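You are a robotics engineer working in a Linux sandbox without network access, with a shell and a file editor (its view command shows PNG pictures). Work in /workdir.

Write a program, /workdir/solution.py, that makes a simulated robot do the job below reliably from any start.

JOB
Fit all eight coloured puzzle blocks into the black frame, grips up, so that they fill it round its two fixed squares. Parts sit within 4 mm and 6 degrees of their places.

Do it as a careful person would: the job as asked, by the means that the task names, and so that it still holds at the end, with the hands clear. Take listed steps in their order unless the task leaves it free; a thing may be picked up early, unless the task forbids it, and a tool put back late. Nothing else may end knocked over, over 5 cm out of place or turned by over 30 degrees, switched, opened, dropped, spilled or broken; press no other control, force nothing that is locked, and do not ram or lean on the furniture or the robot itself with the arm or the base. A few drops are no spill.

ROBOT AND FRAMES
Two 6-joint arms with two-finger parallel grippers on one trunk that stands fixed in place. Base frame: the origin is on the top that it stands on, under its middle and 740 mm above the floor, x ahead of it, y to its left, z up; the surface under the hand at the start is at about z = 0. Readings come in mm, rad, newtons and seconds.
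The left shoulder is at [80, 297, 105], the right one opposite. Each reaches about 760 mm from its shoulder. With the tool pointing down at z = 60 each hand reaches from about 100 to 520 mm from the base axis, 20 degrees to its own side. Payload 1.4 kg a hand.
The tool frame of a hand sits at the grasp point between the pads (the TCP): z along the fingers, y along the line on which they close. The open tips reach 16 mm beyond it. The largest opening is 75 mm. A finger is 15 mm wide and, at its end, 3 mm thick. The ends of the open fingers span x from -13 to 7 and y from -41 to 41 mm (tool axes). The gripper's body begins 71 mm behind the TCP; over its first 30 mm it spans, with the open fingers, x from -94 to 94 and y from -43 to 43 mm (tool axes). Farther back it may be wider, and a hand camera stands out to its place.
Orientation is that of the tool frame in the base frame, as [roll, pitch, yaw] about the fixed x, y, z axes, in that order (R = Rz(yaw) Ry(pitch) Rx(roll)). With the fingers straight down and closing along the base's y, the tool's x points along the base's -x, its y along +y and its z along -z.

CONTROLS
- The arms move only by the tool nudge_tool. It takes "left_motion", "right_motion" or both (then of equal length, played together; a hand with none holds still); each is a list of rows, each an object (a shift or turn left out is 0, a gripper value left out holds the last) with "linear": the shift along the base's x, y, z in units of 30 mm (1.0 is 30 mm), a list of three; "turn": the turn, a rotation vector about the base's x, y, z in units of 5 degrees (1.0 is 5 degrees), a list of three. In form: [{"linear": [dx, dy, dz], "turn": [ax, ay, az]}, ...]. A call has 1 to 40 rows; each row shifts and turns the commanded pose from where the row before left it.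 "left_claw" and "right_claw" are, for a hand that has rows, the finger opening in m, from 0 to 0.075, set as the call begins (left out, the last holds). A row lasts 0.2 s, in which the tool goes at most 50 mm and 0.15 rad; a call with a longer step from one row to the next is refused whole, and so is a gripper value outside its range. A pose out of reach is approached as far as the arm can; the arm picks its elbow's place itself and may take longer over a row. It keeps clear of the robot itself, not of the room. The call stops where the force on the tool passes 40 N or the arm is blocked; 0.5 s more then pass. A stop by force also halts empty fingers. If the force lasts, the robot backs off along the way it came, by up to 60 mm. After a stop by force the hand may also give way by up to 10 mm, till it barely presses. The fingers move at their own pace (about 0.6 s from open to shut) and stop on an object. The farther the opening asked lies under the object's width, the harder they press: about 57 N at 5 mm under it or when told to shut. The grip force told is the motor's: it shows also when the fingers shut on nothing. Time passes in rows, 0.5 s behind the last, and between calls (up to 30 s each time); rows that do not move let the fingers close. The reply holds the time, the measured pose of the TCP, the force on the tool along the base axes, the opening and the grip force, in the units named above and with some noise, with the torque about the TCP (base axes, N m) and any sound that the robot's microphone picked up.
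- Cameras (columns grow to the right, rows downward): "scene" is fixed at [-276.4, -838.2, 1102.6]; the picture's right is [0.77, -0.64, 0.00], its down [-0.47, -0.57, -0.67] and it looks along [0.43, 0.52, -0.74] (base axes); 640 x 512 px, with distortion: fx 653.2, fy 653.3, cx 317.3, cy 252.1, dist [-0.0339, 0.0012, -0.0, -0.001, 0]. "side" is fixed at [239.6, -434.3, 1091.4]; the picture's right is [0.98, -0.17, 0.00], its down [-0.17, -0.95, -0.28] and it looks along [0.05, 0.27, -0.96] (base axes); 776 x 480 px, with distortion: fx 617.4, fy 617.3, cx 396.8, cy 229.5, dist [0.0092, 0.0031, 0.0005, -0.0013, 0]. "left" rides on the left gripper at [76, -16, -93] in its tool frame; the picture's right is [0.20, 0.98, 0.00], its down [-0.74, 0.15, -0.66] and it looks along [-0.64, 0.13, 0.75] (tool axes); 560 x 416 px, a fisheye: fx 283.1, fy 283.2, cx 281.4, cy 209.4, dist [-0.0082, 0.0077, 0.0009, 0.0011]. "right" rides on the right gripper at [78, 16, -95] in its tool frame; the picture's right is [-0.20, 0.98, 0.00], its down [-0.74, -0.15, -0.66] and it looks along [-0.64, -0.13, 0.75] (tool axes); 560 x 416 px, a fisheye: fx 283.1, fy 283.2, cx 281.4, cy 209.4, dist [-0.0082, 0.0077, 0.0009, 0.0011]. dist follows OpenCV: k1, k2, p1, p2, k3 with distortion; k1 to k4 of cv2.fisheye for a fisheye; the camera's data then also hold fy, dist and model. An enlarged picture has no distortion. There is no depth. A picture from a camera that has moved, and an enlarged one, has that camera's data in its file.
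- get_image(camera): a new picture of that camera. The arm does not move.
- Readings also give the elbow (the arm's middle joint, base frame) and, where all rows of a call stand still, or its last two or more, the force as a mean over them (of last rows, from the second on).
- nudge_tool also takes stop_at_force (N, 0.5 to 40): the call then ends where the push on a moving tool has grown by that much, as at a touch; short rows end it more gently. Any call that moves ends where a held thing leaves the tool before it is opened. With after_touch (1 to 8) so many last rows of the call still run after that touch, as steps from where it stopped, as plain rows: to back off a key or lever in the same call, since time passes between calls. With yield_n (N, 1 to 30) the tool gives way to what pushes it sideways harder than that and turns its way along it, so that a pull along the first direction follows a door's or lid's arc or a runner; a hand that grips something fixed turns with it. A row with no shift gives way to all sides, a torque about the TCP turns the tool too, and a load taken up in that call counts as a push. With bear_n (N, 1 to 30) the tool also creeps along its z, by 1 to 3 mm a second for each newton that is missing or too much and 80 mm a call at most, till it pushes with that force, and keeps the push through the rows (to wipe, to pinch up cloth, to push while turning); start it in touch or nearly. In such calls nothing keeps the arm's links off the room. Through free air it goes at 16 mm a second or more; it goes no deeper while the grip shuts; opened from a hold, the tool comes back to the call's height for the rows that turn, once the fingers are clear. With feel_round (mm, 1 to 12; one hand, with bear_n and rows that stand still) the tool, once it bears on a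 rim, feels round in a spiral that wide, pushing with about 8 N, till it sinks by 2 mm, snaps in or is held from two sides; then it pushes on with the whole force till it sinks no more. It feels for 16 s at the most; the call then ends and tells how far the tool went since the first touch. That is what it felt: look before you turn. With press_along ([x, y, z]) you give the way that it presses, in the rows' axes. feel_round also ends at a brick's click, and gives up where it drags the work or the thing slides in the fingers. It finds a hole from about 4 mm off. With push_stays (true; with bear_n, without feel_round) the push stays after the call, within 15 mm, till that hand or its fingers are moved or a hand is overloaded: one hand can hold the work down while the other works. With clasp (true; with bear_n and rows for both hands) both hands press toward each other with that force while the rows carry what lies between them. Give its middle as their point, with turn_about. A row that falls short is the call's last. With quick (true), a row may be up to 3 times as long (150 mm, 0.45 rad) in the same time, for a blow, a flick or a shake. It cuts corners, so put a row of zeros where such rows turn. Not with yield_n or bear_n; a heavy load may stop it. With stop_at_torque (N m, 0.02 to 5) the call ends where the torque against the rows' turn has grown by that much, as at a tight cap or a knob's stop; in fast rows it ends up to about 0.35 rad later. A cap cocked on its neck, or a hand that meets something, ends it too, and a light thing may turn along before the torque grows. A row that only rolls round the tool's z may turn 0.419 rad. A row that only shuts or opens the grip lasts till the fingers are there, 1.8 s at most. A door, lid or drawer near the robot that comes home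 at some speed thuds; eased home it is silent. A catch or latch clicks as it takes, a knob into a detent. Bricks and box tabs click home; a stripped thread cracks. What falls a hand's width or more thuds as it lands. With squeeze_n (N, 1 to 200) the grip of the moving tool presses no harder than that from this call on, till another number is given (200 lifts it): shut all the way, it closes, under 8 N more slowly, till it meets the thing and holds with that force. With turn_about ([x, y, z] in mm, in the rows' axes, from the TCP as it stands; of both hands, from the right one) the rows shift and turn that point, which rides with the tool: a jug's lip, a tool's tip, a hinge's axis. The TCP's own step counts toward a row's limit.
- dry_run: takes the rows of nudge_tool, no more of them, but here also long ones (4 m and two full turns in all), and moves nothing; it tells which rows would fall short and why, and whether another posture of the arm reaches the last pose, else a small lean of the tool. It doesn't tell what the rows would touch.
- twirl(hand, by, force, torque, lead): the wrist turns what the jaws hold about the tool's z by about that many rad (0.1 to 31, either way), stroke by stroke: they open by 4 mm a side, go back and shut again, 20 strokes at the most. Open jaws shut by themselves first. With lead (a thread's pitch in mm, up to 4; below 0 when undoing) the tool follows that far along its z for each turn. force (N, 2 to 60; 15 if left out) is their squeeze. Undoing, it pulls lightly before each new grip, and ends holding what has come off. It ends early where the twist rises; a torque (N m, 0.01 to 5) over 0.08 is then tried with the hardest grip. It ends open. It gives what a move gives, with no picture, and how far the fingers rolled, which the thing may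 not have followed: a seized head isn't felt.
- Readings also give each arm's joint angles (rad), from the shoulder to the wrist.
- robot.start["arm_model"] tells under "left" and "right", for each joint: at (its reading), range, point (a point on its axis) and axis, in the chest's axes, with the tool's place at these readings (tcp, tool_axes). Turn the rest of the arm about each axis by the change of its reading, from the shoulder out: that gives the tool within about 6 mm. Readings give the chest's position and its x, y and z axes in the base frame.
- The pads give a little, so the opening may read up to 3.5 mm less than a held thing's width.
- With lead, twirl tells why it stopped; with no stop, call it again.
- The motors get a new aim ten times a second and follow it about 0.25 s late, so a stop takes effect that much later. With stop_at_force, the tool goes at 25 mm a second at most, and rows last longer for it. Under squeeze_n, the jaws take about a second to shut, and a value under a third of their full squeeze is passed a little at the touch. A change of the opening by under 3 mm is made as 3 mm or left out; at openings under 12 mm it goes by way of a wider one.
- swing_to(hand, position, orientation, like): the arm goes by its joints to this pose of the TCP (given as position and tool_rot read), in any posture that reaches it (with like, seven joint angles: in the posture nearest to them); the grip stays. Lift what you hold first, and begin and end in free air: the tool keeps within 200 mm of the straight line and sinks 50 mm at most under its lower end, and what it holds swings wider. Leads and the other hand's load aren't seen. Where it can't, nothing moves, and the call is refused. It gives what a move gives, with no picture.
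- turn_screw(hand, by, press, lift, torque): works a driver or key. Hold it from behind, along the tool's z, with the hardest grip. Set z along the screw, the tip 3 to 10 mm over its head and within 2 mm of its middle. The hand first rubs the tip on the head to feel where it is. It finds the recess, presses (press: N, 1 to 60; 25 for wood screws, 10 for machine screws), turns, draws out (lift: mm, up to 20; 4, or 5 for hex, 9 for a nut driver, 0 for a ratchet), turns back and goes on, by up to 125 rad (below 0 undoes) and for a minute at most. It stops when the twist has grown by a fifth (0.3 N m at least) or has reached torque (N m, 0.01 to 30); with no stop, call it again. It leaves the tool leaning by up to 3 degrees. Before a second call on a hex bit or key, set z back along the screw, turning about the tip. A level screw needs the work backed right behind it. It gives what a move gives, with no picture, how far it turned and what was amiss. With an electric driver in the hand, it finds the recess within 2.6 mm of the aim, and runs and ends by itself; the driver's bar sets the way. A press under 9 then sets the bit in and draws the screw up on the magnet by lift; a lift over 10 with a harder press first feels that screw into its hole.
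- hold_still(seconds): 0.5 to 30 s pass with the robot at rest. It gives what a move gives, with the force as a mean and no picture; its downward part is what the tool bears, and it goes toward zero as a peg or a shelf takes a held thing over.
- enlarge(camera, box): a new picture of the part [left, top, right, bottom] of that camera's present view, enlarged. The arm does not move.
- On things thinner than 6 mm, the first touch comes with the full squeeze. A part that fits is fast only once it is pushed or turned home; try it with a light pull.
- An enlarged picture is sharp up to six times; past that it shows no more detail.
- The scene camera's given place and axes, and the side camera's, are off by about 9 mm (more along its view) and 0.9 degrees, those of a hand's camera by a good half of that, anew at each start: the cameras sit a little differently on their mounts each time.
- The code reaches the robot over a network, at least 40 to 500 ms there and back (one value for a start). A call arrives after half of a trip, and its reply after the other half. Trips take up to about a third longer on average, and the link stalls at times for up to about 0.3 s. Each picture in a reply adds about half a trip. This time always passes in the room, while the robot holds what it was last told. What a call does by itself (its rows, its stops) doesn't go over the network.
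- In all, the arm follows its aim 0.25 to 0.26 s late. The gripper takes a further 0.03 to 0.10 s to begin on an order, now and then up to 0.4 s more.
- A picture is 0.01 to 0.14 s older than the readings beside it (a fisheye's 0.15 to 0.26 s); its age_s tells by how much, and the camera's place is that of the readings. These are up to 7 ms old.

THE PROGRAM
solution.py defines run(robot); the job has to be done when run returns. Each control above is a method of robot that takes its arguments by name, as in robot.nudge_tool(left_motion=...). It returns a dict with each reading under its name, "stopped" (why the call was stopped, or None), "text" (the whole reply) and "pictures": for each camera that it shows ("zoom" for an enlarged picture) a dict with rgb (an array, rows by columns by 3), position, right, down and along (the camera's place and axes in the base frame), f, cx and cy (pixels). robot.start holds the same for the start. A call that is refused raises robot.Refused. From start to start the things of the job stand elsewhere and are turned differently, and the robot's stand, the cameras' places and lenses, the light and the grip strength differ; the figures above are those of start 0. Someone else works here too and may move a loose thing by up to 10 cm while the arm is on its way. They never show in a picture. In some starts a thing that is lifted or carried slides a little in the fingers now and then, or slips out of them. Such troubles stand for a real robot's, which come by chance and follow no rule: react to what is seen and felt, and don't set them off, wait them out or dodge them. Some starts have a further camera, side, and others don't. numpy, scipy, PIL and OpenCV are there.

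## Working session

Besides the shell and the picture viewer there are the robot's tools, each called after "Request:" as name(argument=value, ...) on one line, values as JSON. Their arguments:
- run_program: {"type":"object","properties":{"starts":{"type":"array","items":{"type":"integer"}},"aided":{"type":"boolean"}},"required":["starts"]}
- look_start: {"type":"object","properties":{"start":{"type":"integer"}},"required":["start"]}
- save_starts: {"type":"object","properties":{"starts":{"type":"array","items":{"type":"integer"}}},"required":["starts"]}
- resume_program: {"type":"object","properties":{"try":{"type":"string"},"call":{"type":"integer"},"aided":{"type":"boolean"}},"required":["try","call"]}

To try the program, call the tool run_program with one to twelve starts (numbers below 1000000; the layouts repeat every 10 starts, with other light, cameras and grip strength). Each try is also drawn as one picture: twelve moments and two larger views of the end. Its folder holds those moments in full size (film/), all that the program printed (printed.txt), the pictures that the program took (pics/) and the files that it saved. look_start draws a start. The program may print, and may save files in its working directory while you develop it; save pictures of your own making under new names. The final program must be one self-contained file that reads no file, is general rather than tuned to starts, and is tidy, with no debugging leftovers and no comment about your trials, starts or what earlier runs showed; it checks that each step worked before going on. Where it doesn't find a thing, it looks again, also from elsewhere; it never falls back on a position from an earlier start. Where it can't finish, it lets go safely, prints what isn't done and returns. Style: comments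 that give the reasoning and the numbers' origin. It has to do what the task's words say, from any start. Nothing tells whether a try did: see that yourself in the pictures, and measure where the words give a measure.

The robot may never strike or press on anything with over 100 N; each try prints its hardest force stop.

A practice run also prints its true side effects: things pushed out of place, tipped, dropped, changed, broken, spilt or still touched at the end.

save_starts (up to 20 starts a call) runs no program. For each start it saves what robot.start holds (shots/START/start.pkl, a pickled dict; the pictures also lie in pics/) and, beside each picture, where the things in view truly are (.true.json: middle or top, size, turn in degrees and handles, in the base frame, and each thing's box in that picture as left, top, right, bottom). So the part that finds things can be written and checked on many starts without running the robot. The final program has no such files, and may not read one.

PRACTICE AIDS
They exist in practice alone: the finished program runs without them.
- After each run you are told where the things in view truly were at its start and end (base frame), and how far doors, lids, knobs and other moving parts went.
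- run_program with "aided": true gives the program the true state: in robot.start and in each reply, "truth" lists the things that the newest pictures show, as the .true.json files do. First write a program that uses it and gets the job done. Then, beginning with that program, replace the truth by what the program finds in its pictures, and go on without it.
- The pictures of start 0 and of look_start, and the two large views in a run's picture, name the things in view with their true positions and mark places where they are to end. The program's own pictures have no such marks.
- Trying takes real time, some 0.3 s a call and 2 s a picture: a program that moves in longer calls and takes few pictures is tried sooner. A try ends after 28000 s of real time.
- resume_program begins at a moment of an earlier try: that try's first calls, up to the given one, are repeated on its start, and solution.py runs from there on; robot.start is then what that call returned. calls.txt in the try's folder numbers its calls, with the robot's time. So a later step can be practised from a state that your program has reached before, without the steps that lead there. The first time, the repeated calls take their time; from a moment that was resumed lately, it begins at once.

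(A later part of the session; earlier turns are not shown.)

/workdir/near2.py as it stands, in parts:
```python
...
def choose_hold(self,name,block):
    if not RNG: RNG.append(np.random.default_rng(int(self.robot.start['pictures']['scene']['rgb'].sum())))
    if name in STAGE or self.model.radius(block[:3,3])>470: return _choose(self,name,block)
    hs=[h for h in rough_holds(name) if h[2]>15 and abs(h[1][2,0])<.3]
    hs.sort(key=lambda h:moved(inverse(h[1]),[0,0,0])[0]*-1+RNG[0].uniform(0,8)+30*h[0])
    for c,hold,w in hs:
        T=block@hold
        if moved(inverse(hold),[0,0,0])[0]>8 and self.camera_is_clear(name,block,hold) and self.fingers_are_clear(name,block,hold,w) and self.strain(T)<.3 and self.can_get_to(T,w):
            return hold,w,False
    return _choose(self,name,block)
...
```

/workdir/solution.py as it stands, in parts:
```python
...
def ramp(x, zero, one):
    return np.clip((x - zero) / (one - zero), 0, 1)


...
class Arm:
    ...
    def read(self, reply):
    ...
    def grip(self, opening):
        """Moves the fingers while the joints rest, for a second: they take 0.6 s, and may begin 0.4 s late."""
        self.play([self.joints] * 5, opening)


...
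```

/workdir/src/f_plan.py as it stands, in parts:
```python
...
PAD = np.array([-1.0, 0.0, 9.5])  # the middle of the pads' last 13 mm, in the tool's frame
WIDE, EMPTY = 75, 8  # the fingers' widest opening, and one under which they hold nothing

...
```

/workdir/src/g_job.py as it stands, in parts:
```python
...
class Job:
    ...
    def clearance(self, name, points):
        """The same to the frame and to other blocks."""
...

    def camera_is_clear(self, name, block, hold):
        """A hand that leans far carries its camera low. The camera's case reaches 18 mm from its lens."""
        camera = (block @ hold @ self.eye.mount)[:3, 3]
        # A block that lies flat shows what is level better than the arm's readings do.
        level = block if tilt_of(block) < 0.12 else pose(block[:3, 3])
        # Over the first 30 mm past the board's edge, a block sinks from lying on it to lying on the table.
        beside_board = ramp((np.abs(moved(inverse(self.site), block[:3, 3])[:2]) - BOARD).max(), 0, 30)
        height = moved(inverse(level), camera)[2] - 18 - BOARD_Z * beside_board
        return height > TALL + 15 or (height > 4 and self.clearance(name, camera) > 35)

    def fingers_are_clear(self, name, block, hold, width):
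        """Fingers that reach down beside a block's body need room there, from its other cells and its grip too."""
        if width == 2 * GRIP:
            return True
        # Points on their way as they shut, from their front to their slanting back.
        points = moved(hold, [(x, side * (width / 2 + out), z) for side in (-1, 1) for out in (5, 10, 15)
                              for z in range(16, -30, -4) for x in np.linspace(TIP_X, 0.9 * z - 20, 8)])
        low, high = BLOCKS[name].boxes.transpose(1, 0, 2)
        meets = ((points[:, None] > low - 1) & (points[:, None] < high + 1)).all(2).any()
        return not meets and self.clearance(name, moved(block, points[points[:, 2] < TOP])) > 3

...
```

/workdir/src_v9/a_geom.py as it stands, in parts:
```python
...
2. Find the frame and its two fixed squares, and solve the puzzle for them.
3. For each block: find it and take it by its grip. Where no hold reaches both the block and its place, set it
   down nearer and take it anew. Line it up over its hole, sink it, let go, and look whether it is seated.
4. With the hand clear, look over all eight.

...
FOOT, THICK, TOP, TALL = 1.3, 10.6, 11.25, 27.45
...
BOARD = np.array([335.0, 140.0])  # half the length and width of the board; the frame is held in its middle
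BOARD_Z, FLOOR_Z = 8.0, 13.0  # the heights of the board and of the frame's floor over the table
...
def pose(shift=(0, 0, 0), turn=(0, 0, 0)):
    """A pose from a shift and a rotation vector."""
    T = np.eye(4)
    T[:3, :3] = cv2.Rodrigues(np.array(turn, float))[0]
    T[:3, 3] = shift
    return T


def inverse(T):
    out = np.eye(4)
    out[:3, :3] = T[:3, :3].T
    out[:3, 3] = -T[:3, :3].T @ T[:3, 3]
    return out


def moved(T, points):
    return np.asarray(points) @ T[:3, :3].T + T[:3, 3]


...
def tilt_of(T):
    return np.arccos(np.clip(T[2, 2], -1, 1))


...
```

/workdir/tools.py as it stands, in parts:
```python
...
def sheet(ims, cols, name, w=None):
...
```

```bash
cd /workdir && grep -n "sight\|seat\|NEAR\|BLOCK\|Setback\|STOPPED" runs/045_start243/notes.txt | cut -c1-200 | sed -n 1,200p | grep -n "whi\|pur\|NEAR\|STOPPED\|Setback" | tail -75; cat tools.py
```

```text
21:553:   [46] sight fra 0.97/371 pur 0.94/71 blu 0.90/99
22:555:   [47] sight fra 0.94/282 pur 0.89/38 blu 0.94/112
23:557:   [48] sight fra 0.94/233 pur 1.00/15 blu 0.90/111
24:564:   [49] sight fra 0.95/231 pur 1.00/15 blu 0.94/113
25:580:   [50] sight fra 0.91/238 pur 0.84/31 blu 0.88/113
26:583:   [51] sight fra 0.92/464 pur 0.88/113 blu 0.96/120
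27:584:seat blue 0.96 0.23 0.06 | pur [0.24 0.34 0.03] blu [-0.68 -0.51 -0.18] #557
28:588:BLOCK white [ 296.84 -512.63    8.65   -0.     -0.04   -2.12] False 4.00 [-0.5   0.2   2.    0.92  1.52 -1.52] #560
29:605:NEAR white 106 41 -48 1
30:659:BLOCK white [ 131.76 -224.63    2.34   -0.22   -0.02    2.96] False 16.00 [ 0.43 -0.42  2.55  1.11  1.48  0.59] #626
31:717:BLOCK white [ 131.97 -229.71    2.46   -0.23    0.      2.96] False 24.00 [ 0.33 -0.27  2.5   1.13  1.43  0.49] #681
32:757:BLOCK white [ 283.14 -340.24    5.91   -0.03    0.02    2.87] True 0.00 [-0.36 -0.14  2.31  0.95  1.58  1.48] #717
33:777:   [68] sight fra 0.93/590 pur 0.84/61 blu 1.00/12 whi 0.87/142
34:779:   [69] sight fra 0.93/528 pur 0.78/81 blu 0.96/23 whi 0.93/153
35:781:   [70] sight fra 0.96/414 pur 0.88/103 blu 0.98/52 whi 0.94/156
36:793:   [71] sight fra 0.96/410 pur 0.86/97 blu 1.00/51 whi 0.90/156
37:802:   [72] sight fra 0.95/416 pur 0.86/97 blu 1.00/54 whi 0.91/157
38:822:   [73] sight fra 0.97/392 pur 0.82/119 blu 1.00/43 whi 0.91/147
39:825:   [74] sight fra 0.91/473 pur 0.96/98 blu 0.97/93 whi 0.90/176
40:826:seat white 0.90 -0.16 0.20 | pur [0.27 0.32 0.36] blu [-0.54 -0.72 -0.  ] whi [ 1.31 -0.74 -0.17] #775
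42:848:NEAR yellow 104 43 -64 1
45:1247:Setback with the yellow block: the fingers do not get to it
48:1659:Setback with the yellow block: the fingers do not get to it
51:2130:Setback with the yellow block: the fingers do not get to it
54:2654:Setback with the yellow block: the fingers do not get to it
57:3223:Setback with the yellow block: the fingers do not get to it
60:3794:Setback with the yellow block: the fingers do not get to it
63:4376:Setback with the yellow block: the fingers do not get to it
66:4957:Setback with the yellow block: the fingers do not get to it
69:5537:Setback with the yellow block: the fingers do not get to it
71:5562:NEAR teal 126 66 43 1
72:5585:STOPPED 5859 stopped in row 2 (right hand): the arm was blocked (hand on the robot's body); the commanded pose is now the measured one
73:5587:Setback with the teal block: stopped in row 2 (right hand): the arm was blocked (hand on the robot's body); the commanded pose is now the measured one
75:6817:Setback with the teal block: it is out of reach
77:8034:Setback with the teal block: it is out of reach
79:9271:Setback with the teal block: it is out of reach
81:10505:Setback with the teal block: it is out of reach
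83:11736:Setback with the teal block: it is out of reach
85:12969:Setback with the teal block: it is out of reach
87:14202:Setback with the teal block: it is out of reach
89:15431:Setback with the teal block: it is out of reach
91:15473:NEAR green 151 48 -43 1
93:15543:   [200] sight fra 0.95/425 pur 0.15/96 blu 0.91/114 whi 0.16/84 gre 0.95/117
94:15547:   [201] sight fra 0.95/291 pur 0.12/16 blu 0.90/125 whi 0.14/76 gre 0.88/111
95:15550:   [202] sight fra 0.92/226 pur 0.00/0 blu 0.89/142 whi 0.20/86 gre 0.90/132
96:15573:   [203] sight fra 0.90/228 pur 0.00/0 blu 0.89/140 whi 0.11/90 gre 0.88/131
97:15601:   [204] sight fra 0.89/227 pur 0.00/0 blu 0.89/157 whi 0.16/96 gre 0.84/87
98:15606:   [205] sight fra 0.94/520 pur 0.10/108 blu 0.93/121 whi 0.21/90 gre 0.98/104
99:15607:seat green 0.98 0.53 0.12 | pur [0.27 0.32 0.36] blu [-0.56 -0.54 -0.11] whi [ 1.31 -0.74 -0.17] gre [ 0.54 -0.47 -0.18] #15732
100:15610:   [206] sight fra 0.98/511 pur 0.27/96 blu 1.00/83 whi 0.21/71 gre 0.94/125
101:15612:   [207] sight fra 0.96/413 pur 0.24/103 blu 0.95/92 whi 0.22/125 gre 0.96/45
102:15613:seat purple 0.24 0.00 0.01 | pur [0.27 0.32 0.36] #15735
104:15616:   [208] sight fra 0.94/417 blu 0.88/108 whi 0.14/129 gre 0.90/97
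105:15617:seat white 0.14 -0.00 0.00 | whi [ 1.31 -0.74 -0.17] #15736
107:15619:Setback: not seen in its place: purple, white
109:15636:BLOCK purple [ 278.18 -235.58   10.41    0.04   -0.01   -1.49] True 0.00 [0.24 0.01 2.15 0.95 1.55 0.16] #15749
110:15663:   [217] sight fra 0.95/356 blu 0.94/83 gre 0.92/140 pur 0.93/102
111:15667:   [218] sight fra 0.91/273 blu 1.00/92 gre 0.86/132 pur 0.92/127
112:15670:   [219] sight fra 0.88/247 blu 0.96/75 gre 0.78/100 pur 0.91/129
113:15679:   [220] sight fra 0.88/255 blu 0.93/84 gre 0.78/99 pur 0.94/130
114:15715:   [221] sight fra 0.89/269 blu 0.93/73 gre 0.69/96 pur 0.90/88
115:15720:   [222] sight fra 0.93/432 blu 1.00/43 gre 0.88/140 pur 0.96/93
116:15721:seat purple 0.96 -0.23 0.19 | blu [-0.33 -0.41  0.03] gre [ 0.87 -0.64  0.1 ] pur [ 0.03 -1.13  0.33] #15792
117:15726:   [225] sight fra 0.93/629 blu 0.94/122 gre 0.93/100 pur 0.86/132
118:15730:BLOCK white [ 292.16 -189.34   21.62    0.17   -0.25   -1.36] True 0.00 [ 0.52 -0.11  2.21  0.81  1.73  0.29] #15799
119:15773:   [229] sight fra 0.89/465 blu 1.00/11 gre 1.00/47 pur 0.82/78 whi 0.93/144
120:15777:   [230] sight fra 0.91/503 blu 1.00/33 gre 1.00/72 pur 0.90/73 whi 0.92/148
121:15780:   [231] sight fra 0.96/386 blu 1.00/42 gre 0.94/82 pur 0.86/108 whi 0.90/157
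122:15789:   [232] sight fra 0.95/380 blu 1.00/36 gre 0.95/83 pur 0.82/107 whi 0.90/154
123:15814:   [233] sight fra 0.97/363 blu 0.95/38 gre 0.92/84 pur 0.83/121 whi 0.93/107
124:15819:   [234] sight fra 0.88/449 blu 0.99/73 gre 1.00/64 pur 0.90/90 whi 0.80/133
125:15820:seat white 0.80 0.05 0.15 | blu [-0.2  -0.5  -0.05] gre [ 0.83 -0.62  0.04] pur [-0.22  0.15  1.29] whi [ 0.16 -0.67  0.  ] #15844
126:15823:   [235] sight fra 0.94/542 blu 0.99/115 gre 0.96/105 pur 0.89/93 whi 0.80/144
129:15826:seat purple 0.89 -0.59 0.34 | pur [-0.38  0.14  1.21] #15846
130:15827:seat white 0.80 -0.31 0.13 | whi [ 0.14 -0.73  0.03] #15846
import pickle, json, numpy as np, cv2
def load(n): return pickle.load(open(f'/workdir/shots/{n}/start.pkl','rb'))
def truth(n):
    import glob
    out={}
    for f in glob.glob(f'/workdir/shots/{n}/pics/*.true.json'):
        for t in json.load(open(f))['things']:
            out[(t['name'],tuple(t['centre']))]=t
    return list(out.values())
def sheet(ims, cols, name, w=None):
    H=max(i.shape[0] for i in ims); W=max(i.shape[1] for i in ims)
    rows=(len(ims)+cols-1)//cols
    o=np.zeros((rows*H,cols*W,3),np.uint8)
    for k,i in enumerate(ims):
        r,c=divmod(k,cols); o[r*H:r*H+i.shape[0],c*W:c*W+i.shape[1]]=i
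    if w: o=cv2.resize(o,(w,int(o.shape[0]*w/o.shape[1])),interpolation=cv2.INTER_AREA)
    cv2.imwrite(name,o[...,::-1])
```

```bash
cd /workdir && python3 -c "
import cv2,tools
ims=[cv2.imread(f'runs/045_start243/ov/{k:03d}.jpg')[...,::-1] for k in (74,205,208,212,224,235)]
tools.sheet(ims,3,'view/lift.png',1500)"; grep -n "BLOCK\|NEAR\|Setback" runs/045_start243/notes.txt | sed -n 8,50p | cut -c1-170
```

```text
419:NEAR blue 117 126 -7 7
434:Setback with the blue block: the robot itself is in the arm's way
459:BLOCK blue [  -6.48 -200.97   -0.28    0.02   -0.02    1.83] False 4.00 [ 2.44 -0.59  2.6   1.09  1.53 -1.17] #440
487:BLOCK blue [ -17.15 -206.9     3.32    0.07    0.      1.82] False 0.00 [ 2.62 -0.63  2.61  1.1   1.58 -1.2 ] #467
532:BLOCK blue [ 284.66 -341.43    6.21   -0.     -0.03   -1.86] True 0.00 [-0.36 -0.13  2.3   0.96  1.59  1.51] #513
588:BLOCK white [ 296.84 -512.63    8.65   -0.     -0.04   -2.12] False 4.00 [-0.5   0.2   2.    0.92  1.52 -1.52] #560
605:NEAR white 106 41 -48 1
659:BLOCK white [ 131.76 -224.63    2.34   -0.22   -0.02    2.96] False 16.00 [ 0.43 -0.42  2.55  1.11  1.48  0.59] #626
717:BLOCK white [ 131.97 -229.71    2.46   -0.23    0.      2.96] False 24.00 [ 0.33 -0.27  2.5   1.13  1.43  0.49] #681
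757:BLOCK white [ 283.14 -340.24    5.91   -0.03    0.02    2.87] True 0.00 [-0.36 -0.14  2.31  0.95  1.58  1.48] #717
830:BLOCK yellow [292.17 -40.54   9.9   -0.01  -0.06   2.97] False 4.00 [ 1.    0.31  1.84  0.97  1.49 -1.77] #778
848:NEAR yellow 104 43 -64 1
992:BLOCK yellow [ 116.87 -239.41   -2.39    0.02   -0.02    0.26] False 32.00 [0.19 0.02 2.46 1.17 1.37 0.29] #941
1233:BLOCK yellow [ 115.07 -247.74   -2.82   -0.01   -0.01    0.26] False 32.00 [0.21 0.18 2.36 1.15 1.49 0.14] #1210
1247:Setback with the yellow block: the fingers do not get to it
1373:BLOCK yellow [ 118.01 -240.48   -2.04    0.02   -0.02    0.26] False 32.00 [0.19 0.02 2.46 1.18 1.37 0.29] #1352
1648:BLOCK yellow [ 115.25 -248.14   -3.09   -0.01   -0.02    0.26] False 32.00 [0.21 0.16 2.36 1.15 1.49 0.14] #1659
1659:Setback with the yellow block: the fingers do not get to it
1773:BLOCK yellow [ 118.17 -240.42   -2.32    0.02   -0.02    0.26] False 32.00 [0.33 0.05 2.42 1.19 1.41 0.23] #1785
2119:BLOCK yellow [ 114.94 -247.27   -3.02   -0.     -0.02    0.26] False 32.00 [0.21 0.17 2.36 1.15 1.49 0.14] #2165
2130:Setback with the yellow block: the fingers do not get to it
2244:BLOCK yellow [ 118.31 -240.3    -2.62    0.02   -0.02    0.26] False 32.00 [0.33 0.06 2.42 1.18 1.41 0.23] #2291
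2643:BLOCK yellow [ 114.93 -247.22   -3.23   -0.     -0.01    0.26] False 32.00 [0.21 0.18 2.36 1.15 1.49 0.14] #2726
2654:Setback with the yellow block: the fingers do not get to it
2787:BLOCK yellow [ 117.9  -240.17   -2.53    0.02   -0.02    0.26] False 32.00 [0.19 0.02 2.46 1.17 1.37 0.29] #2872
3209:BLOCK yellow [ 115.24 -247.93   -3.15   -0.01   -0.01    0.26] False 32.00 [0.21 0.17 2.36 1.15 1.49 0.14] #3332
3223:Setback with the yellow block: the fingers do not get to it
3349:BLOCK yellow [ 118.3  -240.27   -2.49    0.02   -0.02    0.26] False 32.00 [0.19 0.02 2.46 1.17 1.37 0.29] #3473
3783:BLOCK yellow [ 115.24 -247.9    -3.09   -0.01   -0.01    0.26] False 32.00 [0.21 0.17 2.36 1.15 1.49 0.14] #3945
3794:Setback with the yellow block: the fingers do not get to it
3926:BLOCK yellow [ 117.91 -239.93   -2.52    0.02   -0.02    0.26] False 32.00 [0.19 0.02 2.46 1.17 1.37 0.29] #4090
4361:BLOCK yellow [ 115.14 -247.92   -3.12   -0.01   -0.01    0.26] False 32.00 [0.21 0.17 2.36 1.15 1.49 0.14] #4563
4376:Setback with the yellow block: the fingers do not get to it
4510:BLOCK yellow [ 118.02 -240.33   -2.19    0.02   -0.02    0.26] False 32.00 [0.19 0.02 2.46 1.18 1.37 0.29] #4713
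4945:BLOCK yellow [ 115.21 -247.81   -3.09   -0.01   -0.01    0.26] False 32.00 [0.21 0.18 2.36 1.15 1.49 0.14] #5186
4957:Setback with the yellow block: the fingers do not get to it
5083:BLOCK yellow [ 117.85 -240.04   -2.47    0.02   -0.02    0.26] False 32.00 [0.19 0.02 2.46 1.17 1.37 0.29] #5325
5516:BLOCK yellow [ 115.42 -247.88   -3.09   -0.01   -0.02    0.26] False 32.00 [0.21 0.16 2.36 1.15 1.49 0.14] #5796
5537:Setback with the yellow block: the fingers do not get to it
5545:BLOCK teal [ 421.65 -494.28    8.96    0.01   -0.04   -1.96] False 8.00 [-0.63  0.57  1.45  1.05  1.71  1.33] #5823
5562:NEAR teal 126 66 43 1
5587:Setback with the teal block: stopped in row 2 (right hand): the arm was blocked (hand on the robot's body); the commanded pose is now the measured one
6049:BLOCK teal [ 107.27 -211.23    9.63   -0.19    0.14    1.92] False 16.00 [ 1.53  0.22  2.23  1.16  1.69 -0.15] #6316
```

View /workdir/view/lift.png

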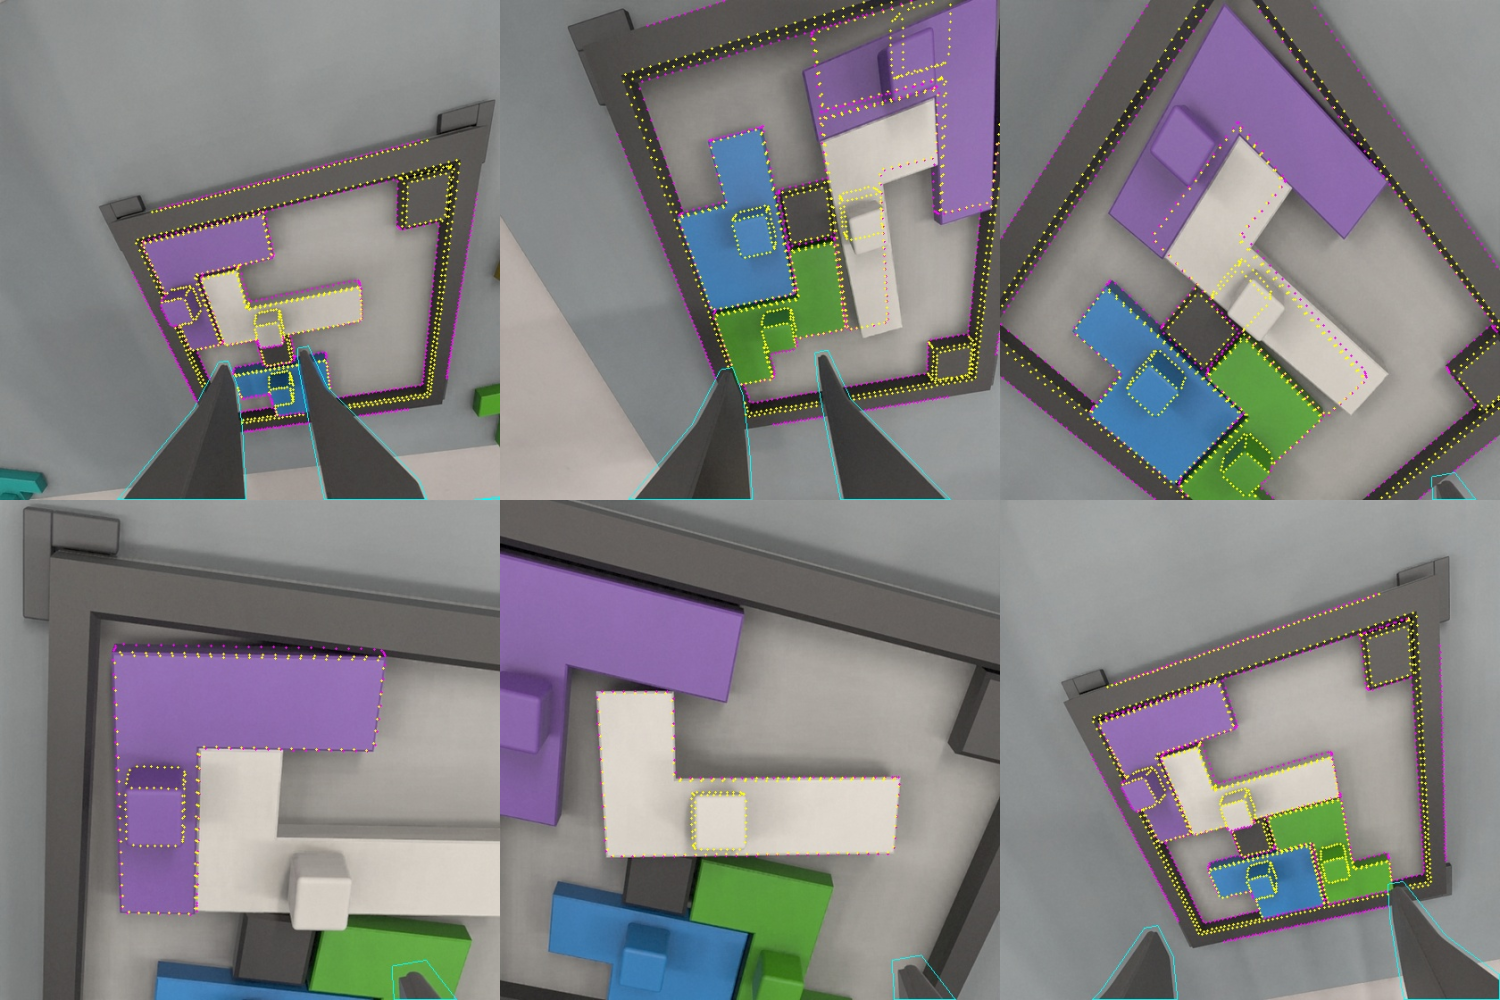

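```bash
cd /workdir && rm -rf src_v10 && cp -r src src_v10 && python3 - <<'E'
import re
p='src/g_job.py'; s=open(p).read()
old=s[s.index('    def camera_is_clear'):s.index('    def fingers_are_clear')]
new='''    def hand_is_clear(self, name, block, hold):
        """A hand that leans far carries its camera or its heel low. The camera's case reaches 18 mm from its lens."""
        points = moved(block @ hold, [self.eye.mount[:3, 3], *HEEL])
        # A block that lies flat shows what is level better than the arm's readings do.
        level = block if tilt_of(block) < 0.12 else pose(block[:3, 3])
        # Over the first 30 mm past the board's edge, a block sinks from lying on it to lying on the table.
        beside_board = ramp((np.abs(moved(inverse(self.site), block[:3, 3])[:2]) - BOARD).max(), 0, 30)
        heights = moved(inverse(level), points)[:, 2] - 18 - BOARD_Z * beside_board
        return all(height > TALL + 15 or (height > 4 and self.clearance(name, point) > 35)
                   for height, point in zip(heights, points))

'''
s=s.replace(old,new).replace('camera_is_clear','hand_is_clear')
open(p,'w').write(s)
p='src/f_plan.py'; s=open(p).read()
s=s.replace('''WIDE, EMPTY''','''HEEL = (-76, -25, -89), (-76, 25, -89)  # 18 mm inside the corners of the gripper's body away from the camera
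WIDE, EMPTY''',1)
open(p,'w').write(s)
p='src/a_geom.py'; s=open(p).read()
old=s[s.index('3. For each block'):s.index('4. With the hand clear')]
new='''3. For each block: find it and take it by its grip. Where no such hold reaches both the block and its place, take
   it in any way that the arm can, set it down nearer and take it anew. Line it up over its hole, sink it, let go,
   and look whether it is seated.
'''
s=s.replace(old,new)
open(p,'w').write(s)
E
sed -i 's/camera_is_clear/hand_is_clear/g' near.py near2.py pinch.py inject.py 2>/dev/null; sh build.sh final && awk 'length>120{print FILENAME": "FNR": "length}' solution.py; python3 -m pyflakes solution.py 2>&1 | head; sh build.sh
```

```text
python3.13: No module named pyflakes
```

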